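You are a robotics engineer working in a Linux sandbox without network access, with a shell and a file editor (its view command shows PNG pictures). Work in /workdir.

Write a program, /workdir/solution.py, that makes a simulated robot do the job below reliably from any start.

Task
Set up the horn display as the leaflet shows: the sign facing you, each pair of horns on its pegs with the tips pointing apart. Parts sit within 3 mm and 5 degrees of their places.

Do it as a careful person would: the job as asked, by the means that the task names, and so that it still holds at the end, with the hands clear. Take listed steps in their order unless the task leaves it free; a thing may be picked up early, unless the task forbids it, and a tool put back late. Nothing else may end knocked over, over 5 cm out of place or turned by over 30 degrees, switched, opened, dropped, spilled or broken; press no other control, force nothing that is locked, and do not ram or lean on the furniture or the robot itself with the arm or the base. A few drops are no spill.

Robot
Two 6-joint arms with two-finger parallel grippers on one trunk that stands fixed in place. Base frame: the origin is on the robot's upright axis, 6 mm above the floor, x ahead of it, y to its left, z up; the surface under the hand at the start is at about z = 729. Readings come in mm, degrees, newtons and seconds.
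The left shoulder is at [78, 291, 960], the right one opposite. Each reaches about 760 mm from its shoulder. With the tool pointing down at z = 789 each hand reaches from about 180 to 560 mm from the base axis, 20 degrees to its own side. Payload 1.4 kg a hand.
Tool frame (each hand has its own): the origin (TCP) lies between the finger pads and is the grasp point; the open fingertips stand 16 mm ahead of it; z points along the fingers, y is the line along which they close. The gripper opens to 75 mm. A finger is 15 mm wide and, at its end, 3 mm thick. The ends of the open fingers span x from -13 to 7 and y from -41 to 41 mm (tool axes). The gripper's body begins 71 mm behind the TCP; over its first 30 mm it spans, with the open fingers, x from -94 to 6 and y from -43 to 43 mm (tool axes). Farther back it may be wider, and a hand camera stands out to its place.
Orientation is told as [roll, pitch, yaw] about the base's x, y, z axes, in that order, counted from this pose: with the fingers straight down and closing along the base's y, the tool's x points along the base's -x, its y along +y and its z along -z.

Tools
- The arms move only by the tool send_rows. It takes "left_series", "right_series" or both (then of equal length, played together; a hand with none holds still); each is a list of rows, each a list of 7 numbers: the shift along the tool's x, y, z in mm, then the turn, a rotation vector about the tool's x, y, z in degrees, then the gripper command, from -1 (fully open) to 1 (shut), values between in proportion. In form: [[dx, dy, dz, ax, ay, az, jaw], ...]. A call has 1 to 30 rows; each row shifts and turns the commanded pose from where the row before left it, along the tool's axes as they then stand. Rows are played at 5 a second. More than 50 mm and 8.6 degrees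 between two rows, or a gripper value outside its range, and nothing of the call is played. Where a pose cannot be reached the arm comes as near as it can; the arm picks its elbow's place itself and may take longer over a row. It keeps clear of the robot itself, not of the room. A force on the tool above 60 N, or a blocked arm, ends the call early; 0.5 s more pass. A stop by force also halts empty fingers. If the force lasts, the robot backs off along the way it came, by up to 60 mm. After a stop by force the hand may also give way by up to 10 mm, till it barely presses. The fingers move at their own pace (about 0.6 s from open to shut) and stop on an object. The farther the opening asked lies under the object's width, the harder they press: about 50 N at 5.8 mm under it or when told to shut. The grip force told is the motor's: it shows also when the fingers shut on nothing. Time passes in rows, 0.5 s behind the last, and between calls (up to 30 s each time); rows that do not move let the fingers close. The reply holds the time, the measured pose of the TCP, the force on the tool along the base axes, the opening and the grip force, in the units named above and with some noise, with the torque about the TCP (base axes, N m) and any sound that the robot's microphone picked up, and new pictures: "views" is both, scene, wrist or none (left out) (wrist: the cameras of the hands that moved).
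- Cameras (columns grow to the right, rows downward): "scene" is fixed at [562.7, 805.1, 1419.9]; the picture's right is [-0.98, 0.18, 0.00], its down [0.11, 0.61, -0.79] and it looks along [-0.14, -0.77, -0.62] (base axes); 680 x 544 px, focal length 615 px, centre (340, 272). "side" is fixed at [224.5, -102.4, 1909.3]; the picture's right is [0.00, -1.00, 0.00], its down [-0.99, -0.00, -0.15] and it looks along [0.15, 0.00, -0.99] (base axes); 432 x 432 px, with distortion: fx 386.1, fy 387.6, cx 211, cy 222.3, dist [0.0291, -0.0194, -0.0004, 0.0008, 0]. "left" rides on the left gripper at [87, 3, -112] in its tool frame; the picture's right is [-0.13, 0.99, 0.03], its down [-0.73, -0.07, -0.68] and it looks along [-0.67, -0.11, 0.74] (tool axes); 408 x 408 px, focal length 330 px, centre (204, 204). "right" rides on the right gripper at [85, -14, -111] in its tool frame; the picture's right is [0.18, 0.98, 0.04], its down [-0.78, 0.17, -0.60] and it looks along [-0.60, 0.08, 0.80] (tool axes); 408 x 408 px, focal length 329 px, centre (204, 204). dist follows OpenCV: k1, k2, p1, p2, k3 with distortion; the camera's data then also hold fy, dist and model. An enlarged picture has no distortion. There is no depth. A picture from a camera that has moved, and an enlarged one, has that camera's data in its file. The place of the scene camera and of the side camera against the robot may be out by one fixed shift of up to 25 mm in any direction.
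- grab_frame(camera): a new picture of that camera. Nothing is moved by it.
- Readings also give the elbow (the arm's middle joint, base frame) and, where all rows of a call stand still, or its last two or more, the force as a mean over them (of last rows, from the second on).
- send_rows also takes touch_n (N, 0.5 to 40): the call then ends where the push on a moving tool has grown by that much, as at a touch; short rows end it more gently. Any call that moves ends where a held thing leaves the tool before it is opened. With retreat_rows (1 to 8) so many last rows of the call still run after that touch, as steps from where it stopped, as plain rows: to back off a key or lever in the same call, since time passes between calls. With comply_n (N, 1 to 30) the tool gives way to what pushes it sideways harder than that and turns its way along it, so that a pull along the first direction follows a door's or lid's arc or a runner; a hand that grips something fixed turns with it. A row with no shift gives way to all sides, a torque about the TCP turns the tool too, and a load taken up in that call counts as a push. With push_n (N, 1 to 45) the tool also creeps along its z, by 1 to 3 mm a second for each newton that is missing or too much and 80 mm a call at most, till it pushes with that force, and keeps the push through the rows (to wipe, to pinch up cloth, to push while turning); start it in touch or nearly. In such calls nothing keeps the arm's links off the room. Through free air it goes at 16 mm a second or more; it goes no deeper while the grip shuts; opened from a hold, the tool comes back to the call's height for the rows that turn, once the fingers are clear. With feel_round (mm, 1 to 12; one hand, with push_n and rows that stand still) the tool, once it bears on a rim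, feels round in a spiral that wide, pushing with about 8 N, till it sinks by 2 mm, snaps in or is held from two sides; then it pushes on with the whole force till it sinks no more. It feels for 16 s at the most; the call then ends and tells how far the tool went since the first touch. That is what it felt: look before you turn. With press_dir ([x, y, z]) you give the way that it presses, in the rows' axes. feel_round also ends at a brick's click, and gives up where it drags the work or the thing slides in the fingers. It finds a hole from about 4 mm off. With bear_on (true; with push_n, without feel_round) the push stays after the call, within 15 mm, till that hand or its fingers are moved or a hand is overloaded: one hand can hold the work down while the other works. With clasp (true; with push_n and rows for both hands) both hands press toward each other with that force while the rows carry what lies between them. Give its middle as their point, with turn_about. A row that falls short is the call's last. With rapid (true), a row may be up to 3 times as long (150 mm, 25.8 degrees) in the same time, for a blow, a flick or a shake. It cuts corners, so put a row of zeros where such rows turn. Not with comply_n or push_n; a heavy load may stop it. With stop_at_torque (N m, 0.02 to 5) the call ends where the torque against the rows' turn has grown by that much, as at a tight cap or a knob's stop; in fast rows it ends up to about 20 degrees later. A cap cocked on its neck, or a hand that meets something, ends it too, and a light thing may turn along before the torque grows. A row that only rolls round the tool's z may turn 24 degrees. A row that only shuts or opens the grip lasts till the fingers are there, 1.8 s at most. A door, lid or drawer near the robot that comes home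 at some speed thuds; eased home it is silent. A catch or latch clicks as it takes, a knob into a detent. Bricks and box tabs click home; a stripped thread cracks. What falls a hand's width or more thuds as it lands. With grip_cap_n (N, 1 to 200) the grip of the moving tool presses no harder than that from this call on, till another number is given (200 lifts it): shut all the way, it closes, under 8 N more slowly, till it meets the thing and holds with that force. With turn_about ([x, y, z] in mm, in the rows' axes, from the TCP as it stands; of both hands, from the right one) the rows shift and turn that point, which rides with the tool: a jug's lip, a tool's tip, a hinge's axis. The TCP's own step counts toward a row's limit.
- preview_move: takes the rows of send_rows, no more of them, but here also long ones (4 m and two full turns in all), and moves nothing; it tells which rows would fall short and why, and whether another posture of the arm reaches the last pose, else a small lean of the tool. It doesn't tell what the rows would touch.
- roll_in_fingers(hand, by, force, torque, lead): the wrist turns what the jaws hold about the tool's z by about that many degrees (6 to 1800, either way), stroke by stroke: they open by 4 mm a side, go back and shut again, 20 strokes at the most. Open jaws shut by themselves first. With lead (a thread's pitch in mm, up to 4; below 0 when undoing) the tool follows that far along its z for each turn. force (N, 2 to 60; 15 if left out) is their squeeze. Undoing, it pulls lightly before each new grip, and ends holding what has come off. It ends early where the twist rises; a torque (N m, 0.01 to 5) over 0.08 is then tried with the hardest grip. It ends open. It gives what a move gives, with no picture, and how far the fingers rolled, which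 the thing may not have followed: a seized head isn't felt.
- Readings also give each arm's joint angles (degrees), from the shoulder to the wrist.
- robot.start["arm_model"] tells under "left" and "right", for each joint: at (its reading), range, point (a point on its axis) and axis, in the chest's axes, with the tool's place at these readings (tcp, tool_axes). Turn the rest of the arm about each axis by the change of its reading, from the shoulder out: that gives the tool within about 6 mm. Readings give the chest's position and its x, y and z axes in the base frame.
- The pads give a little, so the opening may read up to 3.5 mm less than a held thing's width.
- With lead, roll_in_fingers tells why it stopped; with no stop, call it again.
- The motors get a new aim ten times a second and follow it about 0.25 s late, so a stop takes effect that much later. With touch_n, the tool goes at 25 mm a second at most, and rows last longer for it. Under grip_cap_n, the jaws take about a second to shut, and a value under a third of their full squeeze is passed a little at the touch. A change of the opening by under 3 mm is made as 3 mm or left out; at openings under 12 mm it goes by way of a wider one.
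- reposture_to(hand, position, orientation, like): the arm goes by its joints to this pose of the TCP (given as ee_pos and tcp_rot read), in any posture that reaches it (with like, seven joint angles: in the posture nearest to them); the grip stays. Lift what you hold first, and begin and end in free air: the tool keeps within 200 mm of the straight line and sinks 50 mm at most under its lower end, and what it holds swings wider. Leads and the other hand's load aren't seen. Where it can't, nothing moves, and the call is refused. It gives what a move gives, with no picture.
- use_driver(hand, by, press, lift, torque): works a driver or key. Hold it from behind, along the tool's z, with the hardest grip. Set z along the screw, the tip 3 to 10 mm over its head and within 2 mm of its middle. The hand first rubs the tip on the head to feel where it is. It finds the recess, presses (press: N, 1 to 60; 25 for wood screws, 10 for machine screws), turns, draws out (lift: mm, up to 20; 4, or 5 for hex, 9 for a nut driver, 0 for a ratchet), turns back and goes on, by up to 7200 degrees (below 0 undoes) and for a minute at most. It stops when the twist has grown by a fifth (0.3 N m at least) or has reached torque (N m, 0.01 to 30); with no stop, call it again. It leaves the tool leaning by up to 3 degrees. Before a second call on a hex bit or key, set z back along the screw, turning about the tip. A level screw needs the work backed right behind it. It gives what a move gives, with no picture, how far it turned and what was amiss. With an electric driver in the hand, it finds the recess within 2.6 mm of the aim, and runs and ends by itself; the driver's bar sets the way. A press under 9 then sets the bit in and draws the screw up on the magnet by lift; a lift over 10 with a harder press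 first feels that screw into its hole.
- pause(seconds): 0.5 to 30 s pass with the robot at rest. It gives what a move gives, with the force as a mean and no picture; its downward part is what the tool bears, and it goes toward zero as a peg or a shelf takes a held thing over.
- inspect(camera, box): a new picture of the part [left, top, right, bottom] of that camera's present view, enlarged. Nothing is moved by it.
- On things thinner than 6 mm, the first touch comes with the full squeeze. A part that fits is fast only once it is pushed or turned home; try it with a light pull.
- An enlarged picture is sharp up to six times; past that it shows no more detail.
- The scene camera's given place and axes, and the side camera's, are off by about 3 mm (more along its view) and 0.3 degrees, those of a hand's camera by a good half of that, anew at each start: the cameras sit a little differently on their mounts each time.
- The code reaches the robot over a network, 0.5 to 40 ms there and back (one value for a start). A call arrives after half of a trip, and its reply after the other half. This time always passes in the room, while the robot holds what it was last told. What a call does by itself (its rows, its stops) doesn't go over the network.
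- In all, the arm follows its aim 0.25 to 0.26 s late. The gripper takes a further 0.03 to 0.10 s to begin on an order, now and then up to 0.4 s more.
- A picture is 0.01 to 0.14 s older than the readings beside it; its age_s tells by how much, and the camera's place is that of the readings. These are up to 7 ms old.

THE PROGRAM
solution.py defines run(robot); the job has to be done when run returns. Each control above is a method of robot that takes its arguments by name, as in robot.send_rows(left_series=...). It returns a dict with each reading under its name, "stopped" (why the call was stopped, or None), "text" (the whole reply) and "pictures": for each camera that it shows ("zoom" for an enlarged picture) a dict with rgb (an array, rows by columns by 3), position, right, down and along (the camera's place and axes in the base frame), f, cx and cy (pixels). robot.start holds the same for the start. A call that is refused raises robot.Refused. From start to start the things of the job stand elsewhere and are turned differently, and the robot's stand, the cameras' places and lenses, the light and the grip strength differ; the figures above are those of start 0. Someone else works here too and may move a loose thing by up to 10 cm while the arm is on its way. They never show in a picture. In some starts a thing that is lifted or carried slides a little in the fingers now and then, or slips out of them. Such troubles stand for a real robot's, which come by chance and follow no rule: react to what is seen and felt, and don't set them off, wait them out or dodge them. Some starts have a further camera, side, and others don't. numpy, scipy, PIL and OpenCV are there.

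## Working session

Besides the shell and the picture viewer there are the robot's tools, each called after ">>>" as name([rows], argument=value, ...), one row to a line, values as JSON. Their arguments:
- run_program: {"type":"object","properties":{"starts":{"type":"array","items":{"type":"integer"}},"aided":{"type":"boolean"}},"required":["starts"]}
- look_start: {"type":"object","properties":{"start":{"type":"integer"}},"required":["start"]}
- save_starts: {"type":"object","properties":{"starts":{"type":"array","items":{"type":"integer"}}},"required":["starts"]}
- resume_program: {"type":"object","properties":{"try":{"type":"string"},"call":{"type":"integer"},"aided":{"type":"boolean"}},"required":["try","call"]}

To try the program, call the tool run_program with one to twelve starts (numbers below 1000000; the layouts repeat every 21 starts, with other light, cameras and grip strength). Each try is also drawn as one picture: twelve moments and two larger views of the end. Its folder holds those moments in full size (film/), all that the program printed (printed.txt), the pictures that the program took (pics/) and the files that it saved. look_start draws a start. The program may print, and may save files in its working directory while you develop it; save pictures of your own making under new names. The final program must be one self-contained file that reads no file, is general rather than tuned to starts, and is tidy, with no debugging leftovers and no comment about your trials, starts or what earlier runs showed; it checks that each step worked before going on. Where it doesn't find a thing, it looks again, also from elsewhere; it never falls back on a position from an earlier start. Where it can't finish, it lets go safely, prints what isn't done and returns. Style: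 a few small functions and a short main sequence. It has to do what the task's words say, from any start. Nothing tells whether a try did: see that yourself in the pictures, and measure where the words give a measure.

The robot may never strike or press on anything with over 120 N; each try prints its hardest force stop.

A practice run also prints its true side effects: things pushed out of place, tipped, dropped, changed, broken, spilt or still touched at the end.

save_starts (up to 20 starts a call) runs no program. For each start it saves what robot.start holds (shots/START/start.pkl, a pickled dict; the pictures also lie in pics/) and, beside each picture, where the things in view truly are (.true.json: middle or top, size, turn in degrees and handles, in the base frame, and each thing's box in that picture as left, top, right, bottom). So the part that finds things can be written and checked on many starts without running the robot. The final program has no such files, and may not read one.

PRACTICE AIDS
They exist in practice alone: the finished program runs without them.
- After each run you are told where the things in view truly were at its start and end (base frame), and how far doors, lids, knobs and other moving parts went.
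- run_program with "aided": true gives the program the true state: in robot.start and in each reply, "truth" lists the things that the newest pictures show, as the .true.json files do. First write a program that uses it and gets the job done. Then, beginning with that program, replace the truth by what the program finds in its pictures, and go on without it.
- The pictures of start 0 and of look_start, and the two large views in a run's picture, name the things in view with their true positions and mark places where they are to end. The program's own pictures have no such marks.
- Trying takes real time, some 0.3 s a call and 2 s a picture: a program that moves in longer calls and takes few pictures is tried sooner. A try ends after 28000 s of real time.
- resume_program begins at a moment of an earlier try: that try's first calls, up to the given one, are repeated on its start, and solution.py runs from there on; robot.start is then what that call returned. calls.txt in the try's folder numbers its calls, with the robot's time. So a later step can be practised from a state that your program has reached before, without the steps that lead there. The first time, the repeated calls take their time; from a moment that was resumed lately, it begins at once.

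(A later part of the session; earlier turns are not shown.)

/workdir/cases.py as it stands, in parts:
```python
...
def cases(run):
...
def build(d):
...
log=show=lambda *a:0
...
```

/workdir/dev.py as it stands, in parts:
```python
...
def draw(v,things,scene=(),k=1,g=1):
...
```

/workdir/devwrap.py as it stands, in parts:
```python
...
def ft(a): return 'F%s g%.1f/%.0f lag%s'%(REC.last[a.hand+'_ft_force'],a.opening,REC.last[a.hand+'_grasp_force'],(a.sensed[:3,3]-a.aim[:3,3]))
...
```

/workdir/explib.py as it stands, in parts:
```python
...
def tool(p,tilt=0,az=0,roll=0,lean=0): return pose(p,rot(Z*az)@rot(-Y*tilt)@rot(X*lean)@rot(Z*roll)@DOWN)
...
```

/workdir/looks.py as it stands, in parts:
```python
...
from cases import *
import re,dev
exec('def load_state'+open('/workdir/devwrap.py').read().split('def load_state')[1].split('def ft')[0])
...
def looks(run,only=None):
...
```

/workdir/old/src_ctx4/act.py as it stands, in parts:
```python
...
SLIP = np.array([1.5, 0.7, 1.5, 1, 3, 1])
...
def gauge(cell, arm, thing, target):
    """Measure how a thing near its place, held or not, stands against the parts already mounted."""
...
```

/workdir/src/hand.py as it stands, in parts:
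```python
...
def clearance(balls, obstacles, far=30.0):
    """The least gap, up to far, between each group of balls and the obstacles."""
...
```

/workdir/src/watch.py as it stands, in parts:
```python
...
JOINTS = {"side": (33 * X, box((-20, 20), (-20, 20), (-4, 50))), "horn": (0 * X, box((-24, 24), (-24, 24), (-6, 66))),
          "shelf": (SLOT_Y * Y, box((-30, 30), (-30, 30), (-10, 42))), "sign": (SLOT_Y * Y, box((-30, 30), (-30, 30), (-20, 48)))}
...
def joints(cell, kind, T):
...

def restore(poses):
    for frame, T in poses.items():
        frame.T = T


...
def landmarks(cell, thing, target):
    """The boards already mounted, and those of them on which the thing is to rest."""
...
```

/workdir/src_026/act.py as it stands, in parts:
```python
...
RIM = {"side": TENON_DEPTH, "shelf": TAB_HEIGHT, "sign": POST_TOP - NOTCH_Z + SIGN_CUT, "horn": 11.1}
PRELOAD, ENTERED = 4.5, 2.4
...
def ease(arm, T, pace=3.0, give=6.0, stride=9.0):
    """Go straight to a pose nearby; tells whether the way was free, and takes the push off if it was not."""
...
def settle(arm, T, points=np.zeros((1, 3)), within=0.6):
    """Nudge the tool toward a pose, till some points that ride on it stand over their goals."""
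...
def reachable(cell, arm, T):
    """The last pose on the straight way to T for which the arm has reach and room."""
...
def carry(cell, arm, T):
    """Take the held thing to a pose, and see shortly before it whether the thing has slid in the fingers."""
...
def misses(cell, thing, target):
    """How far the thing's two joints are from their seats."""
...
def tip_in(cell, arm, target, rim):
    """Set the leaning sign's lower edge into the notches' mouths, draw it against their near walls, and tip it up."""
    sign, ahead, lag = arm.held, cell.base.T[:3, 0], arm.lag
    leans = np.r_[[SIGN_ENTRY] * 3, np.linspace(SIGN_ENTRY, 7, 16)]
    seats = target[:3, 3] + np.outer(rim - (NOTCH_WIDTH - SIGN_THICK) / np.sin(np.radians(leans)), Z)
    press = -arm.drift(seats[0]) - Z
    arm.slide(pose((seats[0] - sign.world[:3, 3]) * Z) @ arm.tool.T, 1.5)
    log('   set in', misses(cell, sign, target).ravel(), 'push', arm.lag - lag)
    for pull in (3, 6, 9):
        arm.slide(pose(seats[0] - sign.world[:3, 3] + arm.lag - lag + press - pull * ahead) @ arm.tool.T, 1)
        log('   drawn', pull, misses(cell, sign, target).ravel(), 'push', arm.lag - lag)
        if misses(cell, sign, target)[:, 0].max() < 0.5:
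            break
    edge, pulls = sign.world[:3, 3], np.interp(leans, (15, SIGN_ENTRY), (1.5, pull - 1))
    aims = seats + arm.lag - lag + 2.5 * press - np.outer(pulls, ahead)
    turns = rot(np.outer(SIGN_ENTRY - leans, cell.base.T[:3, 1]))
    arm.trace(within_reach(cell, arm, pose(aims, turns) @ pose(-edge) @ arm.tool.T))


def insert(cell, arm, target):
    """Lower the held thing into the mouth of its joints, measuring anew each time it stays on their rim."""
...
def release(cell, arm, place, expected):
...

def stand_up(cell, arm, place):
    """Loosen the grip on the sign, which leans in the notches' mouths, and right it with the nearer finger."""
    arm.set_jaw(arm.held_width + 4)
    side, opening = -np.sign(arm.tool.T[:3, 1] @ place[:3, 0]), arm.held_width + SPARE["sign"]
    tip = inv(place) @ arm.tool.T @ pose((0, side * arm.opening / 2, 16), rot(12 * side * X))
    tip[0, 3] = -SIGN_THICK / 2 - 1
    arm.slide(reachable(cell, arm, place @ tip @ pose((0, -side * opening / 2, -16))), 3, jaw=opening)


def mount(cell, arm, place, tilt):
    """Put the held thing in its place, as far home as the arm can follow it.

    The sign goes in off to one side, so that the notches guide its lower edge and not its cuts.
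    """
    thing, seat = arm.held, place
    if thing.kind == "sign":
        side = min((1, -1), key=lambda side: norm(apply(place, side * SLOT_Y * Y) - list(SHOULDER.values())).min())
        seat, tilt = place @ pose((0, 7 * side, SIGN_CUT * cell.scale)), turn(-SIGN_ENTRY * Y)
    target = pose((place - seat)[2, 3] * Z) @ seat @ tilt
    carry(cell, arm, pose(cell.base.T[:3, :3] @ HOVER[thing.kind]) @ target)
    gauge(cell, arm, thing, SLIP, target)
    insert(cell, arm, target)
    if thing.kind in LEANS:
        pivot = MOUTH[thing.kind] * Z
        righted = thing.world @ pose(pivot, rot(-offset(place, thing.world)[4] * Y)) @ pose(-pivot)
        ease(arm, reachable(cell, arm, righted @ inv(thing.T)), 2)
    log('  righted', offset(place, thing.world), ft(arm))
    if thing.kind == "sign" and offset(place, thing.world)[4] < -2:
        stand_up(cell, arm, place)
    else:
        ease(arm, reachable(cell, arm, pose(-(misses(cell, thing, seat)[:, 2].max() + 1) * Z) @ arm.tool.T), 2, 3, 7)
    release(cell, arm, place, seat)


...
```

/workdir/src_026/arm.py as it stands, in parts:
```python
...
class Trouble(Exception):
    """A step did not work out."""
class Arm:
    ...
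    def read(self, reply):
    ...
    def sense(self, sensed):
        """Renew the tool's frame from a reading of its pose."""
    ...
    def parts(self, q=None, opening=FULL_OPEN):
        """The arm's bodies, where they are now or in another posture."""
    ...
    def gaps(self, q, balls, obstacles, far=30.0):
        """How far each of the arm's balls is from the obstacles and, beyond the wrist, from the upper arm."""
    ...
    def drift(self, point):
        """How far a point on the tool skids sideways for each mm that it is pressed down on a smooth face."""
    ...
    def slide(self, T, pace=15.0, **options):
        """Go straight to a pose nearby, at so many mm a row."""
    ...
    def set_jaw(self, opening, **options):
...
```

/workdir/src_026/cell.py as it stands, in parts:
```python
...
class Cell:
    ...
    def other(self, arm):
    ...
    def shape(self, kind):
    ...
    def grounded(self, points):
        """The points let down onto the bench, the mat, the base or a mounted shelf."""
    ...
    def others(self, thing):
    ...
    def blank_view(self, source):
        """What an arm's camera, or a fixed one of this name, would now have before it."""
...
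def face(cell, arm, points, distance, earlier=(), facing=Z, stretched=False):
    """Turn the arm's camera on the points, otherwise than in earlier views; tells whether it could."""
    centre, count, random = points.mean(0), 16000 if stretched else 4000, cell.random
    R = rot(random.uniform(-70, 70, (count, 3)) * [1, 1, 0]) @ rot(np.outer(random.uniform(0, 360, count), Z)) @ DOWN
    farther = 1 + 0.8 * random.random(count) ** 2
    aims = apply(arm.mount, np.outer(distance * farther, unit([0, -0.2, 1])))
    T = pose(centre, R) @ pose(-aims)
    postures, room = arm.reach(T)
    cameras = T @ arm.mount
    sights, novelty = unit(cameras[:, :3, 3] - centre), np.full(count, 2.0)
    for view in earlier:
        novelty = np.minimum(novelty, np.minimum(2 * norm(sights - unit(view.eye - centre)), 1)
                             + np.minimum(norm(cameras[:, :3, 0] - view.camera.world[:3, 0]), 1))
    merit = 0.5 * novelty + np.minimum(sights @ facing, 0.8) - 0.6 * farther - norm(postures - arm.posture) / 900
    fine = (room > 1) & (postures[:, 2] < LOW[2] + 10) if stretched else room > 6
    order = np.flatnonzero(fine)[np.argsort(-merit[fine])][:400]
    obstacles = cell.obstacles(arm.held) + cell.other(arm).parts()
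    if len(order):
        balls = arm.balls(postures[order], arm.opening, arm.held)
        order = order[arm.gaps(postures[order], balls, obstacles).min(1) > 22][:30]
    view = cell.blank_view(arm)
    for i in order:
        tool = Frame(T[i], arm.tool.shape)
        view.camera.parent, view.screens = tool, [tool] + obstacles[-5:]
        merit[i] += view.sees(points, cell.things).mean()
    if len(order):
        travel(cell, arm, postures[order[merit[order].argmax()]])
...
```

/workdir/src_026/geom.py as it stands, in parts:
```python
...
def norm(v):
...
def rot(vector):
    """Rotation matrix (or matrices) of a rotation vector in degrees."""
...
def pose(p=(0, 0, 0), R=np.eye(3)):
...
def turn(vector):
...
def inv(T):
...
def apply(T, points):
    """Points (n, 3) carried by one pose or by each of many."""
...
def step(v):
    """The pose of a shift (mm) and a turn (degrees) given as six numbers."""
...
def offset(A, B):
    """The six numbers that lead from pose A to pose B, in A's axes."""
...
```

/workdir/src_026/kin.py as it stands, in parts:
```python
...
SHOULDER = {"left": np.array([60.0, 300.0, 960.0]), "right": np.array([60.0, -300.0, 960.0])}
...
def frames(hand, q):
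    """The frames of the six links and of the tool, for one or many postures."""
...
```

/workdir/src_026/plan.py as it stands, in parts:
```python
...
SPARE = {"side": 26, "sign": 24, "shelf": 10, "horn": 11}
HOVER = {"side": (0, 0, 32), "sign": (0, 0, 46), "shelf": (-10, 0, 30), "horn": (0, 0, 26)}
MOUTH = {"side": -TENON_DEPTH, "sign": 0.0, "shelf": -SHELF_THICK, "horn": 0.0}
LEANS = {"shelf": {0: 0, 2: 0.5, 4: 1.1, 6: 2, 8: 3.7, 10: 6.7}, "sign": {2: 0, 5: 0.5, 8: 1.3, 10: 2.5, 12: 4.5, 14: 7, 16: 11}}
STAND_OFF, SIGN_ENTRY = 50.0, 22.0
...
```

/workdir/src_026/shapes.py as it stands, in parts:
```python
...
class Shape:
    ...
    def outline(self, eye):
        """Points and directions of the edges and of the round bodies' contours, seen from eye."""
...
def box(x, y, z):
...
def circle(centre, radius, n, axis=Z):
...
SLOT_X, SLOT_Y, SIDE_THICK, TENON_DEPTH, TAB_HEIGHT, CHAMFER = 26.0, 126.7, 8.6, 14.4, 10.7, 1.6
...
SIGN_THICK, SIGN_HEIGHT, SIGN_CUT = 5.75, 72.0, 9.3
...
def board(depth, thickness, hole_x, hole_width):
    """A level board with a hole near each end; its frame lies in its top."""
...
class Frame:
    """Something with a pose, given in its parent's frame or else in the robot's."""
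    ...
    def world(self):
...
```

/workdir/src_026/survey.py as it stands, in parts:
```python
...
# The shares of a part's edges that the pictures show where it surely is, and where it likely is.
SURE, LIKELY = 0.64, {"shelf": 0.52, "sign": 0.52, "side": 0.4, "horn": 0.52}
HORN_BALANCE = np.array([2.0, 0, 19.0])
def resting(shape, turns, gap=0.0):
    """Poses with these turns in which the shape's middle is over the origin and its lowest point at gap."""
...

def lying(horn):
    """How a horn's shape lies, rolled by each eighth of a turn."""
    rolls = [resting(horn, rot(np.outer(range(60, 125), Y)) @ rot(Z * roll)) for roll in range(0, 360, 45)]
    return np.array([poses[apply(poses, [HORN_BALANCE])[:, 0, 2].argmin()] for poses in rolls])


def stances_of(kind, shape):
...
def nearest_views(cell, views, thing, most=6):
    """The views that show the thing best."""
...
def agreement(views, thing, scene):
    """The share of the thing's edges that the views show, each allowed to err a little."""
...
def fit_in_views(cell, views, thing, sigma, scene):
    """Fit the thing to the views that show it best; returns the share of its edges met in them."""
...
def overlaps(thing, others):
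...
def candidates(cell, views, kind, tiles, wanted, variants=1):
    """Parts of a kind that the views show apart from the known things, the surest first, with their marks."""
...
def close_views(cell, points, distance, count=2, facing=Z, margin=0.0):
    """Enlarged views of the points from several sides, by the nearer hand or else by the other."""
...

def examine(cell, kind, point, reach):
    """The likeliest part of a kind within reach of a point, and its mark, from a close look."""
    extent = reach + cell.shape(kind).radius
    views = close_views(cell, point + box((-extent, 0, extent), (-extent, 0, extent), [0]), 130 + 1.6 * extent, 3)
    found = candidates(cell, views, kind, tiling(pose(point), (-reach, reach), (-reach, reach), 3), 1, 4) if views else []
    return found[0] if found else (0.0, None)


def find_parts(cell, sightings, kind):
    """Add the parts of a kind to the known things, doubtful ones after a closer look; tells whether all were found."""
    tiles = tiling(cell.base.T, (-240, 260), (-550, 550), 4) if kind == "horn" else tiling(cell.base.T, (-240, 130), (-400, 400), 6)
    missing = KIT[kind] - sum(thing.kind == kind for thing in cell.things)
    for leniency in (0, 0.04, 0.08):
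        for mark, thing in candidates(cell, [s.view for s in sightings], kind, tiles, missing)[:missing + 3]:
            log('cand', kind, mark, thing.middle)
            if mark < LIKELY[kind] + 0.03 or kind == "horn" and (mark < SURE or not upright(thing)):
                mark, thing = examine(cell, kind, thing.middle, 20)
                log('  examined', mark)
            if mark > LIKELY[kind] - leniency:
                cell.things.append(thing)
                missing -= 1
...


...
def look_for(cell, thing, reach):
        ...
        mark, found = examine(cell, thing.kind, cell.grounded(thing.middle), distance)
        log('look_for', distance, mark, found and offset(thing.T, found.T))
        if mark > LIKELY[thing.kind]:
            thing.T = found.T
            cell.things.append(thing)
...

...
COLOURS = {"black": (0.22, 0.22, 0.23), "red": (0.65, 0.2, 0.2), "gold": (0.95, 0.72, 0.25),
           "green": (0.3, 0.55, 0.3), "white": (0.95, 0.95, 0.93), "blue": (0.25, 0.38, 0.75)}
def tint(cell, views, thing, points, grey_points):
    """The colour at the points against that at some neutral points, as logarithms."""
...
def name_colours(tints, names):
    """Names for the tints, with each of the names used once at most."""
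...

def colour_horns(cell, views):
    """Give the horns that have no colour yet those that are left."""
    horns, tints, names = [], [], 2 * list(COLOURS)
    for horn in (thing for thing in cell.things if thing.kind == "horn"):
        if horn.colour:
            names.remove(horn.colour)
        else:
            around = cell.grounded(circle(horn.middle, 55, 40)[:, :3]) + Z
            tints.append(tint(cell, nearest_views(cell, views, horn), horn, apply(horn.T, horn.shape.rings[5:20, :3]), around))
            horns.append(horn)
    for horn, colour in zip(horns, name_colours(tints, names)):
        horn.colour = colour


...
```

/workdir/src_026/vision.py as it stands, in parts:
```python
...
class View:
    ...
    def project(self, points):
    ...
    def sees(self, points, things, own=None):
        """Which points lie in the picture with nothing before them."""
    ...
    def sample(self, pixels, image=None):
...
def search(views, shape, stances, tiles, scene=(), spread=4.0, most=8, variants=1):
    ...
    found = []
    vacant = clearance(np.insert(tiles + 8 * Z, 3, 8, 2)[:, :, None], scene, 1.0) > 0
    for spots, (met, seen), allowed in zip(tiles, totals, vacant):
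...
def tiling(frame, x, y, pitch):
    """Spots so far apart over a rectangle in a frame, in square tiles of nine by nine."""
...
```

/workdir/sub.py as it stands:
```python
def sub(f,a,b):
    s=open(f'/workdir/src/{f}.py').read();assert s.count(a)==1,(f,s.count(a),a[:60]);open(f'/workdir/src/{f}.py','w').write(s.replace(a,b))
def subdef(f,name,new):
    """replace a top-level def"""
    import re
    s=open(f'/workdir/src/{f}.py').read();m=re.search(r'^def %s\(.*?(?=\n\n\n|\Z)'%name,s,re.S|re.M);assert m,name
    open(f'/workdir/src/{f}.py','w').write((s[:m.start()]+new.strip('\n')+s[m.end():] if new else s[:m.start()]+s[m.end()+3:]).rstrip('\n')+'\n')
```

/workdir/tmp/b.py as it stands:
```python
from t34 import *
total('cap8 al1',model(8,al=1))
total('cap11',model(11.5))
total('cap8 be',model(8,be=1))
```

View /workdir/tmp/m.png

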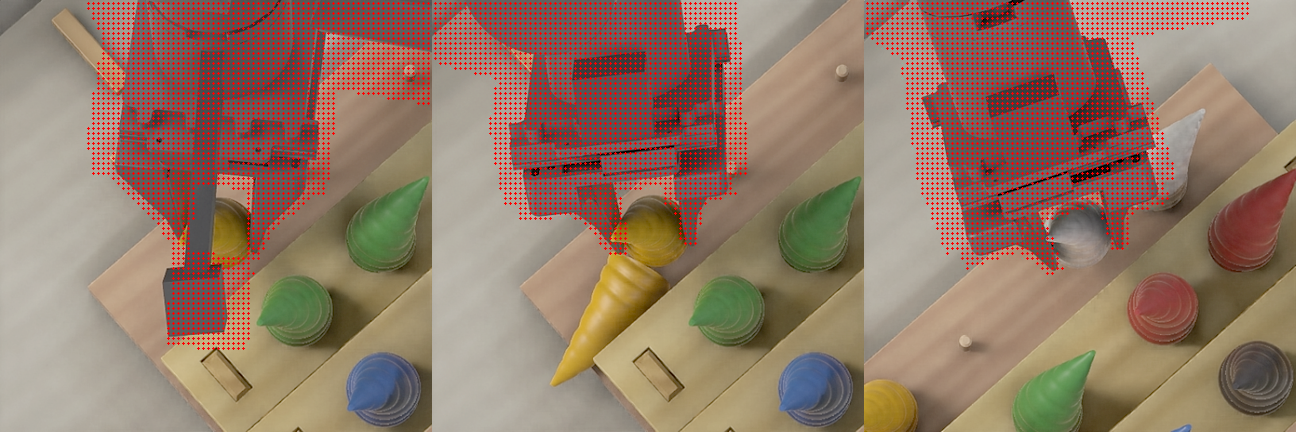

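```bash
cd /workdir && sed -i 's/^import re,dev/import re,dev,pickle as _pk/' looks.py && python t32.py 026_start76 1175 1452 1471 1610
```

```text
[1175] look_for 110 0.5 [-14.5 -36.6   2 | [ 365.4 -190.5  751.7] [(0.42, [350.0, -173.0, 783.0], np.float64(1.0)), (0.41, [281.0, -150.0, 765.0], np.float64(0.12))] 2s
[1452]   examined 0.47 | [476.3 100.3 751.7] [(0.5, [477.0, 93.0, 760.0], np.float64(-0.28))] 1s
[1471]   examined 0.39 | [ 422.4 -248.6  751.7] [(0.38, [447.0, -256.0, 765.0], np.float64(0.16)), (0.32, [400.0, -239.0, 784.0], np.float64(1.0))] 1s
[1610]   examined 0.5 | [ 666.8 -259.8  741.4] [(0.54, [691.0, -263.0, 747.0], np.float64(-0.3))] 1s
```

View /workdir/tmp/m.png

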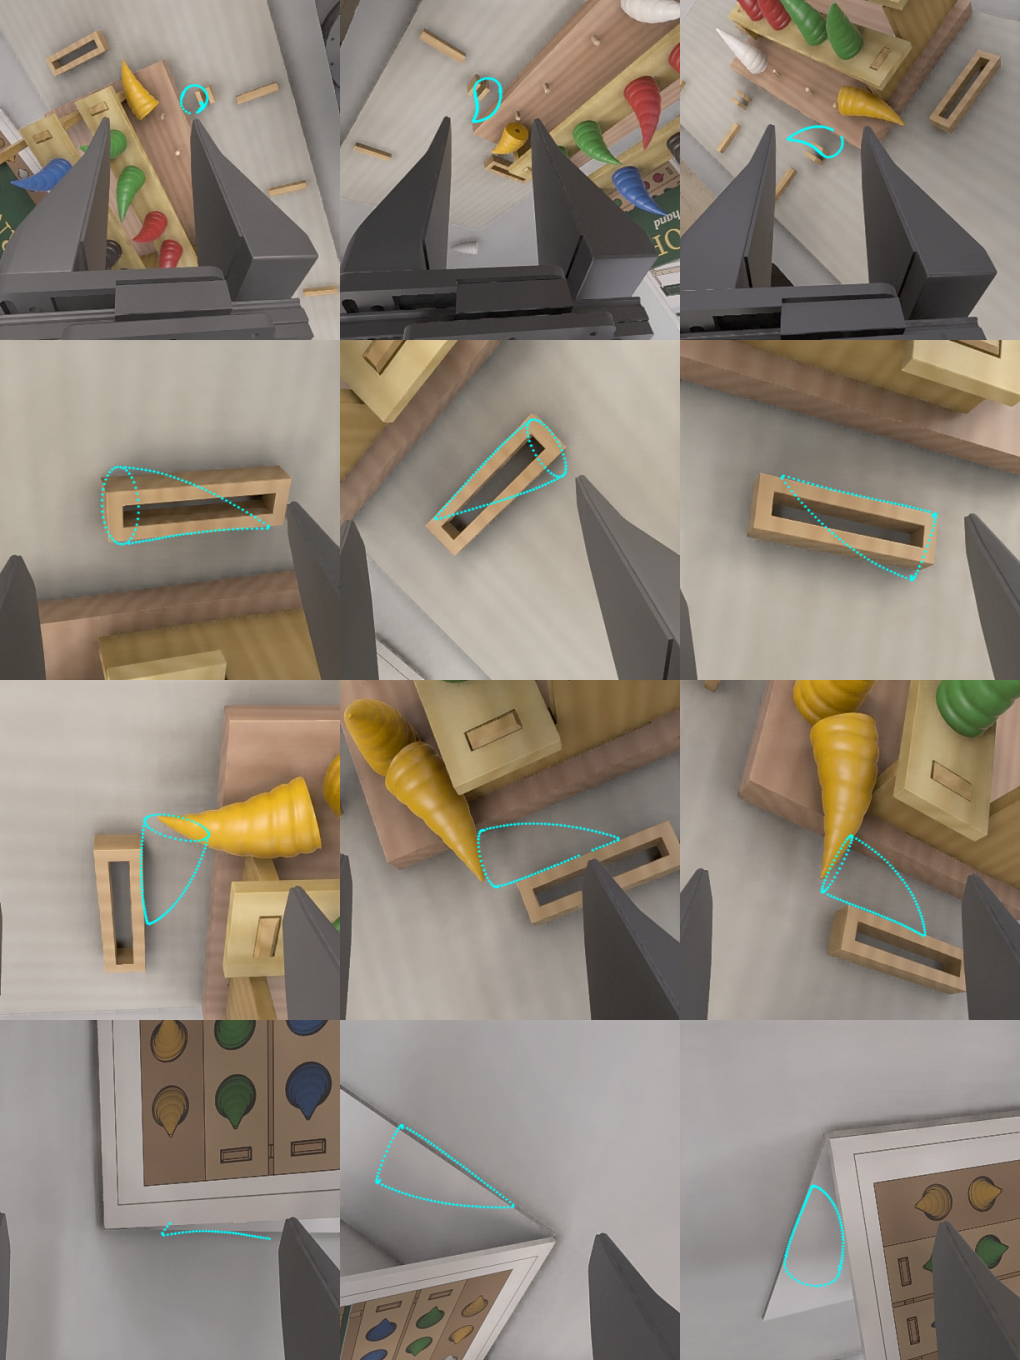

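```bash
cd /workdir && cat > tmp/a.py <<'E'
from sub import *
sub('vision','np.insert(tiles + 8 * Z, 3, 8, 2)','np.insert(tiles + 11 * Z, 3, 8, 2)')
subdef('survey','lying','''def lying(horn):
    """How a horn's shape lies with its weight over the origin, rolled by each eighth of a turn."""
    rolls = [resting(horn, rot(np.outer(range(60, 125), Y)) @ rot(Z * roll)) for roll in range(0, 360, 45)]
    stable = np.array([poses[apply(poses, [HORN_BALANCE])[:, 0, 2].argmin()] for poses in rolls])
    return pose(-apply(stable, [HORN_BALANCE])[:, 0] * [1, 1, 0]) @ stable
''')
subdef('survey','examine','''def examine(cell, kind, point, reach):
    """The likeliest part of a kind within reach of a point, and its mark, from a close look.

    A horn may have come to rest at any slant, so doubtful ones are tried in other attitudes.
    """
    extent = reach + cell.shape(kind).radius
    views = close_views(cell, point + box((-extent, 0, extent), (-extent, 0, extent), [0]), 130 + 1.6 * extent, 3)
    found = candidates(cell, views, kind, tiling(pose(point), (-reach, reach), (-reach, reach), 3), 1, 4)[:4] if views else []
    for i in list(range(len(found))) * 12 * (kind == "horn"):
        if max(mark for mark, _ in found) < 0.72:
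            change = pose(HORN_BALANCE) @ step(cell.random.normal(0, (3, 3, 3, 10, 10, 60))) @ pose(-HORN_BALANCE)
            horn = Frame(found[i][1].T @ change, cell.shape(kind), kind=kind)
            mark = fit_in_views(cell, views, horn, (4, 4, 4, 9, 9, 20), cell.things)
            if mark > found[i][0] + 0.02 and not overlaps(horn, cell.things + [cell.mat]):
                found[i] = mark, horn
    mark, thing = max(found, key=lambda pair: pair[0], default=(0.0, None))
    if thing and kind == "horn":
        thing.colour, = name_colours(horn_tint(cell, views, thing), list(COLOURS))
    return mark, thing
''')
sub('survey','''def colour_horns(cell, views):
    """Give the horns that have no colour yet those that are left."""
    horns, tints, names = [], [], 2 * list(COLOURS)
    for horn in (thing for thing in cell.things if thing.kind == "horn"):
        if horn.colour:
            names.remove(horn.colour)
        else:
            around = cell.grounded(circle(horn.middle, 55, 40)[:, :3]) + Z
            tints.append(tint(cell, nearest_views(cell, views, horn), horn, apply(horn.T, horn.shape.rings[5:20, :3]), around))
            horns.append(horn)
    for horn, colour in zip(horns, name_colours(tints, names)):
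        horn.colour = colour
''','''def horn_tint(cell, views, horn):
    around = np.minimum(cell.grounded(circle(horn.middle, 55, 40)[:, :3]), [np.inf, np.inf, cell.mat.world[2, 3]]) + Z
    return tint(cell, nearest_views(cell, views, horn), horn, apply(horn.T, horn.shape.rings[5:20, :3]), around)


def colour_horns(cell, views):
    """Share out among the loose horns the colours that are not mounted yet."""
    horns = [thing for thing in cell.things if thing.kind == "horn" and thing not in cell.mounted]
    names = collections.Counter(2 * list(COLOURS)) - collections.Counter(thing.colour for thing in cell.mounted)
    for horn, colour in zip(horns, name_colours([horn_tint(cell, views, horn) for horn in horns], list(names.elements()))):
        horn.colour = colour
''')
sub('survey','''        if mark > LIKELY[thing.kind]:
            thing.T = found.T''','''        if mark > LIKELY[thing.kind] and found.colour == thing.colour:
            thing.T = found.T''')
sub('survey',"log('look_for', distance, mark, found and offset(thing.T, found.T))","log('look_for', distance, mark, found and offset(thing.T, found.T), thing.colour, found and found.colour)")
sub('survey','"side": 0.4, "horn": 0.52}','"side": 0.4, "horn": 0.62}')
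sub('survey','for leniency in (0, 0.04, 0.08):','for leniency in (0, 0.03, 0.06):')
E
python - < tmp/a.py; grep -n "lying\|stances_of\|resting(" src/*.py | grep -v "^src/survey"
cat > t32.py <<'E'
# t32.py RUN n.. : redo the close looks, draw the best fit
from looks import *
np.set_printoptions(precision=1,suppress=True,linewidth=160)
rows=[]
for run in sys.argv[1].split(','):
  for n,line,cell,views,point,tr in looks(run,[int(a) for a in sys.argv[2:]]):
    reach=110 if 'look_for 110' in line else 20;t0=time.time()
    cell.things=[t for t in cell.things if t.kind!='horn' or t in cell.mounted or agreement(views,t,cell.things)>.6 and norm(t.middle-point)>45]
    dev.close_views=lambda *a:views
    m,t=dev.examine(cell,'horn',point,reach)
    print(run[4:],line[:27],'|',round(m,2),t and (t.middle,round(float(t.T[2,2]),2),t.colour),'%.0fs'%(time.time()-t0))
    if t: rows.append(np.hstack([cv2.resize(draw(v,[t],cell.things,g=.7),(340,340),interpolation=cv2.INTER_AREA) for v in (views*2)[:3]]))
if rows: cv2.imwrite('tmp/m.png',np.vstack(rows[:4]))
E
python t32.py 026_start76,026_start71 | sed 's/array//'
```

```text
src/main.py:83:            stances = [poses for poses, _ in stances_of(thing.kind, thing.shape)]
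src/main.py:84:            stances.append(resting(thing.shape, thing.world[None, :3, :3]))
src/plan.py:146:    """The grips that work on a loose thing. Beside a lying horn, the lower finger opens less than the upper."""
src/plan.py:240:            move = plan_set_down(cell, horn, giver, first, taker, second, pose(4 * Z) @ lying(horn.shape))
start76 [103]   examined 0.75 | 0.75 (([284.4, 395.7, 752.6]), -0.14, 'green') 1s
start76 [111]   examined 0.73 | 0.73 (([ 555.3, -578.7,  753.9]), -0.06, 'white') 1s
start76 [118]   examined 0.8 | 0.81 (([383.3, 375.1, 753.3]), -0.32, 'gold') 1s
start76 [903] look_for 20 0.77 [-3. | 0.83 (([490. , 356.5, 774.3]), 1.0, 'green') 1s
start76 [978] look_for 110 0.8 [  4 | 0.8 (([ 380. , -360.6,  760. ]), -0.1, 'red') 2s
start76 [1175] look_for 110 0.5 [-1 | 0.75 (([ 407.7, -216.7,  781.9]), 0.02, 'gold') 2s
start76 [1211] look_for 20 0.81 [-5 | 0.82 (([444.2, 223.7, 782.4]), 1.0, 'gold') 1s
start76 [1286] look_for 110 0.69 [  | 0.79 (([ 563.2, -583.8,  754.5]), -0.14, 'white') 2s
start76 [1311] look_for 110 0.8 [   | 0.8 (([ 565.4, -584.1,  754.3]), -0.11, 'white') 2s
start76 [1347] look_for 20 0.8 [ 1. | 0.8 (([ 371.9, -452.5,  786.3]), 1.0, 'white') 1s
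start76 [1452]   examined 0.47 | 0.51 (([476.5,  93.7, 760.8]), -0.23, 'black') 2s
start76 [1458]   examined 0.5 | 0.52 (([660.8, 148.8, 754.6]), 0.04, 'white') 3s
start76 [1464]   examined 0.41 | 0.4 (([295.6, 162.3, 758.2]), -0.28, 'white') 3s
start76 [1471]   examined 0.39 | 0.77 (([ 407.2, -225.5,  781.2]), -0.09, 'white') 2s
start76 [1527]   examined 0.52 | 0.48 (([475.4,  91.2, 760.5]), 0.04, 'black') 3s
start76 [1553] look_for 110 0.47 [  | 0.5 (([473.6,  95.3, 764.6]), 0.06, 'black') 3s
start76 [1610]   examined 0.5 | 0.51 (([ 663.5, -266. ,  751.6]), 0.17, 'white') 2s
start76 [1617]   examined 0.47 | 0.5 (([646.5, 141.4, 749.2]), 0.02, 'white') 3s
start76 [1624]   examined 0.37 | 0.35 (([ 497.6, -499.5,  747.6]), -0.34, 'white') 3s
start76 [1630]   examined 0.39 | 0.38 (([ 267.4, -346.1,  768.5]), 0.15, 'white') 4s
start76 [1686]   examined 0.49 | 0.51 (([ 669.2, -265.8,  750.3]), 0.05, 'white') 3s
start71 [103]   examined 0.82 | 0.82 (([329.9, 301.2, 748.1]), -0.21, 'gold') 1s
start71 [109]   examined 0.77 | 0.77 (([438.6, 281.4, 747.6]), -0.12, 'green') 1s
start71 [775] look_for 20 0.79 [ 5. | 0.79 (([555.2, 215.4, 770.6]), 1.0, 'red') 1s
start71 [953] look_for 20 0.82 [ 1. | 0.83 (([547.6,  16. , 780.4]), 1.0, 'green') 1s
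start71 [986] look_for 110 0.74 [   | 0.75 (([519.9,  38.3, 781.7]), 1.0, 'green') 1s
```

```bash
cd /workdir && cat > tmp/a.py <<'E'
from looks import *
np.set_printoptions(precision=2,suppress=True,linewidth=160)
for n,line,cell,views,point,tr in looks('026_start76',[1471,1175,118]):
    cell.things=[t for t in cell.things if t.kind!='horn' or t in cell.mounted]
    dev.close_views=lambda *a:views
    m,t=dev.examine(cell,'horn',point,110 if n==1175 else 20)
    around = np.minimum(cell.grounded(circle(t.middle, 55, 40)[:, :3]), [np.inf, np.inf, cell.mat.world[2, 3]]) + Z
    print(n,np.exp(dev.horn_tint(cell,views,t)),[(v.sees(around,cell.things).sum(),np.median(v.sample(v.project(around[v.sees(around,cell.things)])),0),np.median(v.sample(v.project(apply(t.T,t.shape.rings[5:20,:3]))),0)) for v in views])
E
python - < tmp/a.py
```

```text
118 [1.25 0.94 0.24] [(np.int64(40), array([189. , 182. , 173.5]), array([248., 179.,  41.])), (np.int64(37), array([201., 193., 184.]), array([220., 160.,  34.])), (np.int64(40), array([187., 179., 170.]), array([235., 168.,  36.]))]
1175 [1.41 1.12 0.47] [(np.int64(23), array([134., 123., 111.]), array([212., 156.,  57.])), (np.int64(20), array([150.5, 141. , 129.5]), array([213., 158.,  58.])), (np.int64(16), array([99.5, 90.5, 74. ]), array([143.,  97.,  18.]))]
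1471 [1.4  1.2  0.69] [(np.int64(18), array([168.5, 146. , 114. ]), array([238., 176.,  81.])), (np.int64(23), array([125., 111., 102.]), array([142.,  97.,  23.])), (np.int64(24), array([125. , 114. ,  95.5]), array([189., 141.,  64.]))]
```

```bash
cd /workdir && cat > tmp/a.py <<'E'
from sub import *
subdef('survey','horn_tint','''def horn_tint(cell, views, horn):
    around = cell.grounded(np.vstack([circle(horn.middle, radius, 40)[:, :3] for radius in (50, 70, 90)]))
    around[:, 2] = np.minimum(around[:, 2], cell.mat.world[2, 3]) + 1
    return tint(cell, nearest_views(cell, views, horn), horn, apply(horn.T, horn.shape.rings[5:20, :3]), around)
''')
subdef('act','insert','''def in_mouth(cell, thing, place, left):
    """Whether the thing's joints, which miss their seats by so much, have passed the rim; a leaning sign sinks less."""
    depth = RIM[thing.kind] * cell.scale - left[:, 2].max()
    if thing.kind == "sign":
        return depth > np.interp(-offset(place, thing.world)[4], (9, 14), (ENTERED, 1.5)) and abs(left[:, 0] - 0.7).max() < 1.5
    return depth > ENTERED and norm(left[:, :2]).max() < 2.6


def stand_up(cell, arm, place):
    """Loosen the grip on the sign, which leans in the notches' mouths, and right it with the nearer finger."""
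    arm.set_jaw(arm.held_width + 4)
    side, opening = -np.sign(arm.tool.T[:3, 1] @ place[:3, 0]), arm.held_width + SPARE["sign"]
    tip = inv(place) @ arm.tool.T @ pose((0, side * arm.opening / 2, 16), rot(12 * side * X))
    tip[0, 3] = -SIGN_THICK / 2 - 1
    arm.slide(reachable(cell, arm, place @ tip @ pose((0, -side * opening / 2, -16))), 3, jaw=opening)


def sink(cell, arm, place, seat):
    """Right the held thing in the mouth of its joints, and lower it as far as the arm reaches; returns how far it falls short."""
    thing = arm.held
    if thing.kind in LEANS:
        pivot = MOUTH[thing.kind] * Z
        righted = thing.world @ pose(pivot, rot(-offset(place, thing.world)[4] * Y)) @ pose(-pivot)
        ease(arm, reachable(cell, arm, righted @ inv(thing.T)), 2)
    log('  righted', offset(place, thing.world), ft(arm))
    if thing.kind == "sign" and offset(place, thing.world)[4] < -2:
        stand_up(cell, arm, place)
        return 0.0
    goal = reachable(cell, arm, pose(-(misses(cell, thing, seat)[:, 2].max() + 1) * Z) @ arm.tool.T)
    ease(arm, goal, 2, 3, 7)
    log('  SHORT', thing.kind, norm(goal[:3, 3] - arm.tool.T[:3, 3]))
    return norm(goal[:3, 3] - arm.tool.T[:3, 3])


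def insert(cell, arm, place, seat, target):
    """Work the held thing into its joints, measuring anew each time it stays on their rim or is held up."""
    thing = arm.held
    rim = felt = RIM[thing.kind] * cell.scale
    for attempt in range(7):
        ease(arm, pose((rim + 4) * Z) @ target @ inv(thing.T))
        gauge(cell, arm, thing, SLIP / 2, target)
        if thing.kind == "sign":
            work_in, lead, felt = tip_in, 2.2 * cell.base.T[:3, 0] + 2 * Z, rim
        else:
            work_in, lead = rub_in, -0.7 * arm.drift(thing.world[:3, 3]) + np.r_[cell.random.normal(0, 0.7, 2), 0] * (attempt > 1)
        settle(arm, pose((rim + 2) * Z + lead) @ target @ inv(thing.T), joints(cell, thing.kind, thing.T), 1.0 if thing.kind == "sign" else 0.6)
        lag = arm.lag
        work_in(cell, arm, target, felt)
        gauge(cell, arm, thing, SLIP / 2, target)
        left = misses(cell, thing, target)
        log('  PLUNGED', attempt, left.ravel(), 'rim', rim, 'push', arm.lag - lag, 'drift', arm.drift(thing.world[:3, 3])[:2], ft(arm))
        if in_mouth(cell, thing, place, left @ place[:3, :3] + (rim - felt) * Z):
            arm.slide(pose((arm.lag - lag) * [1, 1, 0]) @ arm.tool.T, 3)
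            mouth = arm.tool.T
            if sink(cell, arm, place, seat) < (8 if thing.kind == "sign" else 4.5) + 0.6 * attempt:
                return
            felt = np.clip(misses(cell, thing, seat)[:, 2].max(), rim - 5, rim)
            arm.slide(mouth, 3)
        arm.slide(pose(arm.lag - lag + (rim + 2 - left[:, 2].min()) * Z) @ arm.tool.T, 3)
    raise Trouble(f"the {thing.kind} did not go into its joints")
''')
s=open('src/act.py').read();i=s.rindex('def stand_up');j=s.index('def mount');open('src/act.py','w').write(s[:i]+s[j:])
subdef('act','mount','''def mount(cell, arm, place, tilt):
    """Put the held thing in its place, as far home as the arm can follow it.

    The sign goes in off to one side, so that the notches guide its lower edge and not its cuts.
    """
    thing, seat = arm.held, place
    if thing.kind == "sign":
        side = min((1, -1), key=lambda side: norm(apply(place, side * SLOT_Y * Y) - list(SHOULDER.values())).min())
        seat, tilt = place @ pose((0, 7 * side, SIGN_CUT * cell.scale)), turn(-SIGN_ENTRY * Y)
    target = pose((place - seat)[2, 3] * Z) @ seat @ tilt
    carry(cell, arm, pose(cell.base.T[:3, :3] @ HOVER[thing.kind]) @ target)
    keep_in_sight(cell, arm, joints(cell, thing.kind, target))
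    gauge(cell, arm, thing, SLIP, target)
    insert(cell, arm, place, seat, target)
    release(cell, arm, place, seat)
''')
sub('act','''    aims = seats + arm.lag - lag + 2.5 * press - np.outer(pulls, ahead)''','''    aims = seats + arm.lag - lag + np.outer(np.interp(leans, (15, 20), (4, 2.5)), press) - np.outer(pulls, ahead)''')
sub('act','(15, SIGN_ENTRY), (1.5, pull - 1))','(15, SIGN_ENTRY), (0.5, pull - 1))')
sub('watch','''def restore(poses):''','''def keep_in_sight(cell, arm, points):
    """Turn the idle hand's camera on the points if neither hand's camera has them in sight."""
    around = (points[:, None] + circle(3 * Z, 22, 12)[:, :3]).reshape(-1, 3)
    if max(cell.blank_view(source).sees(around, []).mean() for source in cell.arms) < 0.2:
        log('KEEP IN SIGHT')
        face(cell, cell.other(arm), around, 380, [cell.blank_view(name) for name in cell.cameras])


def restore(poses):''')
sub('cell','''        order = order[arm.gaps(postures[order], balls, obstacles).min(1) > 22][:30]''','''        room = clearance(balls, cell.other(arm).parts(), 80) - 50 * bool(cell.other(arm).held)
        order = order[np.minimum(room, arm.gaps(postures[order], balls, obstacles).min(1)) > 22][:30]''')
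E
python - < tmp/a.py
cat > tmp/a.py <<'E'
from cases import *
for run in ('026_start69','026_start76','026_start79'):
  o=[];prev=None
  for d in cases(run):
    if d['holder'] and d['boards'] and d['thing']!=prev:
        prev=d['thing'];c,shots,thing,sigma,boards,sup=build(d);P=joints(c,thing.kind,thing.world)-HOVER[thing.kind]
        around = (P[:, None] + circle(3 * Z, 22, 12)[:, :3]).reshape(-1, 3);h=d['holder'][0]
        o.append('%s %.1f %.1f'%(thing.kind[:3],*[c.blank_view(c.arms[s]).sees(around, []).mean() for s in (h,1-h)]))
  print(run,' | '.join(o))
E
python - < tmp/a.py; python bench.py 026_start76 horn,side,shelf,sign 5
```

```text
026_start69 sid 0.5 1.0 | sid 0.3 0.4 | she 0.5 0.5 | she 0.0 0.0 | sig 0.2 0.0 | hor 1.0 0.8 | hor 1.0 0.0 | hor 1.0 0.0 | hor 1.0 0.0 | hor 1.0 0.0 | hor 1.0 1.0 | hor 1.0 0.8 | hor 1.0 1.0 | hor 1.0 0.6 | hor 1.0 0.7 | hor 1.0 0.2 | hor 1.0 1.0
026_start76 sid 0.3 0.9 | sid 0.0 1.0 | she 0.5 1.0 | she 0.5 0.9 | sig 0.0 0.3 | hor 0.8 1.0 | hor 1.0 1.0 | hor 1.0 1.0 | hor 1.0 1.0 | hor 1.0 1.0 | hor 1.0 0.4 | hor 1.0 0.2 | hor 1.0 1.0 | hor 0.8 0.4 | hor 1.0 0.5
026_start79 sid 1.0 1.0 | sid 1.0 0.5
('side', False) 3 median [0.1 0.  1.9 0.5] >1.5: [0 0 2 0] >3: [0 0 1 0] share [0.78, 0.78, 0.81] false [0.22, 0.22, 0.22] sup 1.00 mean 0.68
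('side', True) 2 median [1.2 0.2 0.1 0.3] >1.5: [1 0 0 0] >3: [0 0 0 0] share [0.75, 0.75, 0.77] false [0.26, 0.28, 0.29] sup 0.74 mean 0.23
('shelf', False) 2 median [0.2 0.  0.2 0.4] >1.5: [0 0 0 0] >3: [0 0 0 0] share [0.8, 0.8, 0.8] false [0.4, 0.4, 0.4] sup 1.00 mean 0.2
('shelf', True) 1 median [0.2 0.1 0.1 0.2] >1.5: [0 0 0 0] >3: [0 0 0 0] share [0.77, 0.77, 0.77] false [0.36, 0.36, 0.36] sup 0.77 mean 0.13
('sign', True) 1 median [0.1 0.  0.1 0. ] >1.5: [0 0 0 0] >3: [0 0 0 0] share [0.8, 0.8, 0.8] false [0.47, 0.47, 0.47] sup 0.75 mean 0.03
('horn', False) 7 median [0.4 0.2 1.5 6.2] >1.5: [0 0 3 5] >3: [0 0 1 4] share [0.77, 0.78, 0.79] false [0.42, 0.56, 0.67] sup 1.00 mean 1.02
('horn', True) 7 median [0.1 0.  0.2 4.2] >1.5: [0 0 1 4] >3: [0 0 0 4] share [0.75, 0.75, 0.79] false [0.48, 0.54, 0.61] sup 0.68 mean 0.68
128.19128036499023
```

```bash
cd /workdir && cat > tmp/a.py <<'E'
from cases import *
for run in ('026_start69','026_start76','026_start79'):
  o=[];prev=None
  for d in cases(run):
    if d['holder'] and d['boards'] and d['thing']!=prev:
        prev=d['thing'];c,shots,thing,sigma,boards,sup=build(d);P=joints(c,thing.kind,thing.world)-HOVER[thing.kind]
        around = (P[:, None] + circle(3 * Z, 22, 12)[:, :3]).reshape(-1, 3);h=d['holder'][0]
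        o.append('%d %s %.1f %.1f'%(d['n'],thing.kind[:3],*[c.blank_view(c.arms[s]).sees(around, c.things).mean() for s in (h,1-h)])+' %d'%len(shots))
  print(run,' | '.join(o))
E
python - < tmp/a.py; grep -n "^HOVER\|^MOUTH\|^LEANS\|^SPARE\|STAND_OFF *=\|STAND_OFF," src/*.py
```

```text
026_start69 181 sid 0.1 0.0 3 | 305 sid 0.1 0.0 3 | 368 she 0.0 0.3 4 | 438 she 0.0 0.0 3 | 508 sig 0.2 0.0 3 | 750 hor 1.0 0.8 2 | 811 hor 0.0 0.0 2 | 852 hor 0.0 0.0 3 | 957 hor 0.0 0.0 2 | 1109 hor 0.0 0.0 1 | 1151 hor 1.0 0.9 3 | 1252 hor 1.0 0.8 3 | 1386 hor 0.0 0.0 2 | 1430 hor 0.0 0.0 2 | 1476 hor 0.0 0.0 3 | 1532 hor 0.9 0.2 4 | 1592 hor 0.0 0.0 4
026_start76 196 sid 0.0 0.2 4 | 307 sid 0.0 0.0 2 | 373 she 0.0 0.6 4 | 479 she 0.0 0.6 4 | 553 sig 0.0 0.2 3 | 631 hor 0.6 1.0 4 | 702 hor 0.9 1.0 3 | 754 hor 0.9 1.0 4 | 806 hor 1.0 1.0 3 | 849 hor 0.8 0.9 2 | 924 hor 1.0 0.4 2 | 1040 hor 1.0 0.2 4 | 1089 hor 1.0 0.8 3 | 1141 hor 0.5 0.4 2 | 1231 hor 1.0 0.5 3
026_start79 147 sid 0.0 0.0 3 | 231 sid 0.0 0.1 2
src/plan.py:6:SPARE = {"side": 26, "sign": 24, "shelf": 10, "horn": 11}
src/plan.py:7:HOVER = {"side": (0, 0, 32), "sign": (0, 0, 46), "shelf": (-10, 0, 30), "horn": (0, 0, 26)}
src/plan.py:8:MOUTH = {"side": -TENON_DEPTH, "sign": 0.0, "shelf": -SHELF_THICK, "horn": 0.0}
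src/plan.py:9:LEANS = {"shelf": {0: 0, 2: 0.5, 4: 1.1, 6: 2, 8: 3.7, 10: 6.7}, "sign": {2: 0, 5: 0.5, 8: 1.3, 10: 2.5, 12: 4.5, 14: 7, 16: 11}}
src/plan.py:10:STAND_OFF, SIGN_ENTRY = 50.0, 22.0
```

```bash
cd /workdir && cat > tmp/a.py <<'E'
from sub import *
subdef('watch','keep_in_sight','''def keep_in_sight(cell, arm, target):
    """Turn the idle hand's camera on the held thing, unless two cameras can relate it to its place already."""
    def shows(source, things):
        view = cell.blank_view(source)
        outlines = [apply(thing.world, thing.shape.outline(apply(inv(thing.world), view.eye))[:, :3]) for thing in things]
        return int(sum(view.sees(points, cell.things, thing).sum() for points, thing in zip(outlines, things)) > 20)

    held, idle = arm.held, cell.other(arm)
    if shows(arm, landmarks(cell, held, target)[0]) + sum(shows(source, [held]) for source in (idle, *cell.cameras)) < 2:
        log('KEEP IN SIGHT')
        joint = joints(cell, held.kind, held.world).mean(0)
        face(cell, idle, circle(joint + 15 * Z, 25, 12)[:, :3], 380, [cell.blank_view(source) for source in (arm, *cell.cameras)])
''')
E
python - < tmp/a.py
cat > tmp/a.py <<'E'
from cases import *
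import dev
dev.log=lambda *a:0
for run in ('026_start69','026_start76','026_start79'):
  o=[];prev=None
  for d in cases(run):
    if d['holder'] and d['boards'] and d['thing']!=prev:
        prev=d['thing'];c,shots,thing,sigma,boards,sup=build(d);h=d['holder'][0];G=[]
        def tr(cell,arm,goal):
            G.append(goal.round().tolist());arm.posture=goal;arm.sense(frames(arm.hand,goal)[-1]);v=cell.blank_view(arm)
            G.append(int(v.sees(apply(thing.world,thing.shape.outline(apply(inv(thing.world),v.eye))[:,:3]),cell.things,thing).sum()));G.append(int(norm(v.eye-thing.middle)))
        dev.travel=tr;dev.keep_in_sight(c,c.arms[h],pose(-np.array(HOVER[thing.kind]))@thing.world)
        o.append('%d %s %s'%(d['n'],thing.kind[:3],G or ''))
  print(run,' | '.join(o))
E
python - < tmp/a.py
```

```text
026_start69 181 sid  | 305 sid  | 368 she  | 438 she  | 508 sig  | 750 hor [[-12.0, 32.0, -14.0, -36.0, 74.0, -103.0], 31, 383] | 811 hor [[-19.0, 38.0, -22.0, -65.0, -49.0, -109.0], 39, 384] | 852 hor  | 957 hor  | 1109 hor [[-12.0, 21.0, -3.0, -56.0, -46.0, -102.0], 37, 483] | 1151 hor  | 1252 hor [[-49.0, 5.0, 20.0, -14.0, 77.0, -108.0], 54, 496] | 1386 hor  | 1430 hor [[-17.0, 30.0, -26.0, -31.0, -38.0, -108.0], 29, 484] | 1476 hor [[-9.0, 40.0, -35.0, -18.0, -41.0, -96.0], 33, 415] | 1532 hor [[-28.0, -2.0, 24.0, -30.0, 36.0, 77.0], 33, 430] | 1592 hor 
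026_start76 196 sid  | 307 sid [[-39.0, 32.0, -31.0, -31.0, -7.0, -107.0], 249, 393] | 373 she  | 479 she  | 553 sig  | 631 hor  | 702 hor  | 754 hor  | 806 hor  | 849 hor  | 924 hor  | 1040 hor  | 1089 hor  | 1141 hor [[-16.0, 27.0, -17.0, -22.0, -36.0, -111.0], 27, 473] | 1231 hor 
026_start79 147 sid  | 231 sid 
```

```bash
cd /workdir && cp tmp/a.py tmp/b.py && cat > tmp/a.py <<'E'
from sub import *
subdef('watch','keep_in_sight','''def keep_in_sight(cell, arm, target):
    """Turn the idle hand's camera on the held board's joints, unless two cameras show their seats already."""
    seats, idle = joints(cell, arm.held.kind, target), cell.other(arm)
    edges = np.vstack([apply(board.world, board.shape.edges[:, :3]) for board in landmarks(cell, arm.held, target)[0]]) + Z
    edges = edges[norm(edges[:, None] - seats).min(1) < 45]
    views = [cell.blank_view(source) for source in (idle, arm, *cell.cameras)]
    log('  sight', [round(float(view.sees(edges, cell.things).mean()), 2) for view in views])
    if sum(view.sees(edges, cell.things).mean() > 0.12 for view in views) < 2:
        log('KEEP IN SIGHT')
        face(cell, idle, edges, 380, views[1:])
''')
sub('act','''    keep_in_sight(cell, arm, joints(cell, thing.kind, target))
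''','''    if thing.kind != "horn":
        keep_in_sight(cell, arm, target)
''')
E
python - < tmp/a.py; sed -i "s/dev.log=lambda \*a:0/dev.log=lambda *a:G.append(a[1:])/; s/and d\['thing'\]!=prev/and d['thing']!=prev and d['things'][d['thing']][1]!='horn'/" tmp/b.py; python - < tmp/b.py
```

```text
026_start69 181 sid [([0.55, 0.25, 0.52, 0.0],)] | 305 sid [([0.01, 0.17, 0.29, 0.31],)] | 368 she [([0.05, 0.0, 0.04, 0.02],), (), [-38.0, 12.0, -1.0, -47.0, -11.0, 79.0], 168, 391] | 438 she [([0.01, 0.0, 0.05, 0.01],), (), [-35.0, 10.0, 19.0, -81.0, -12.0, 103.0], 102, 353] | 508 sig [([0.0, 0.1, 0.27, 0.22],)]
026_start76 196 sid [([0.58, 0.07, 0.66, 0.29],)] | 307 sid [([0.67, 0.0, 0.0, 0.0],), (), [-39.0, 34.0, -26.0, -39.0, -7.0, -107.0], 200, 362] | 373 she [([0.11, 0.0, 0.07, 0.04],), (), [-27.0, 9.0, -12.0, -22.0, -8.0, -108.0], 96, 460] | 479 she [([0.19, 0.0, 0.08, 0.03],), (), [-30.0, 26.0, -31.0, -21.0, -6.0, -107.0], 125, 382] | 553 sig [([0.18, 0.0, 0.18, 0.08],)]
026_start79 147 sid [([0.56, 0.27, 0.05, 0.32],)] | 231 sid [([0.17, 0.0, 0.32, 0.04],)]
```

```bash
cd /workdir && cat > tmp/a.py <<'E'
from sub import *
subdef('watch','keep_in_sight','''def keep_in_sight(cell, arm, target):
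    """Turn the idle hand's camera on the held board's joints, unless two cameras can relate it to its place already."""
    idle, zones = cell.other(arm), joint_zones(cell, arm.held, target)
    edges = np.vstack([apply(board.world, board.shape.edges[:, :3]) for board in landmarks(cell, arm.held, target)[0]]) + Z
    own, *others = (cell.blank_view(source) for source in (arm, idle, *cell.cameras))
    witnesses = sum(max(view.sees(zone, []).mean() for zone in zones) > 0.3 for view in others)
    log('  sight', witnesses, own.sees(edges, cell.things).sum())
    if witnesses + (own.sees(edges, cell.things).sum() > 20) < 2:
        log('KEEP IN SIGHT')
        face(cell, idle, np.vstack(zones), 380, [own, *others[1:]])
''')
subdef('watch','shoot','''def joint_zones(cell, thing, *targets):
    """Points round each of the thing's joints and its target; joints that lie close together share one zone."""
    spread, around = JOINTS[thing.kind]
    around = around * ((1.7, 1.7, 1) if targets and thing.kind == "horn" else 1)
    zones = np.hstack([joints(cell, thing.kind, T)[:, None] + around @ T[:3, :3].T for T in (thing.world, *targets)])
    return zones if norm(spread) > 50 else [np.vstack(zones)]


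def shoot(cell, sources, thing, *targets):
    """For each camera, enlarged views of those joints of the thing, and of their targets, that it has before it."""
    zones, shots = joint_zones(cell, thing, *targets), []
    for source in sources:
        views = [cell.view(source, zone) for zone in zones if cell.blank_view(source).sees(zone, []).mean() > 0.3]
        shots.append((source, views + ([cell.view(source)] if source is sources[0] and len(views) < len(zones) else [])))
    return [(source, views) for source, views in shots if views]
''')
E
python - < tmp/a.py; python - < tmp/b.py | sed 's/np.int64//g'
```

```text
026_start69 181 sid [((2), (30))] | 305 sid [((2), (25))] | 368 she [((3), (19))] | 438 she [((2), (43))] | 508 sig [((2), (173))]
026_start76 196 sid [((3), (13))] | 307 sid [((1), (0)), (), [-39.0, 31.0, -28.0, -33.0, -7.0, -107.0], 249, 387] | 373 she [((3), (18))] | 479 she [((3), (28))] | 553 sig [((2), (179))]
026_start79 147 sid [((2), (23))] | 231 sid [((1), (0)), (), [-14.0, 3.0, -2.0, -15.0, 25.0, 109.0], 261, 454]
```

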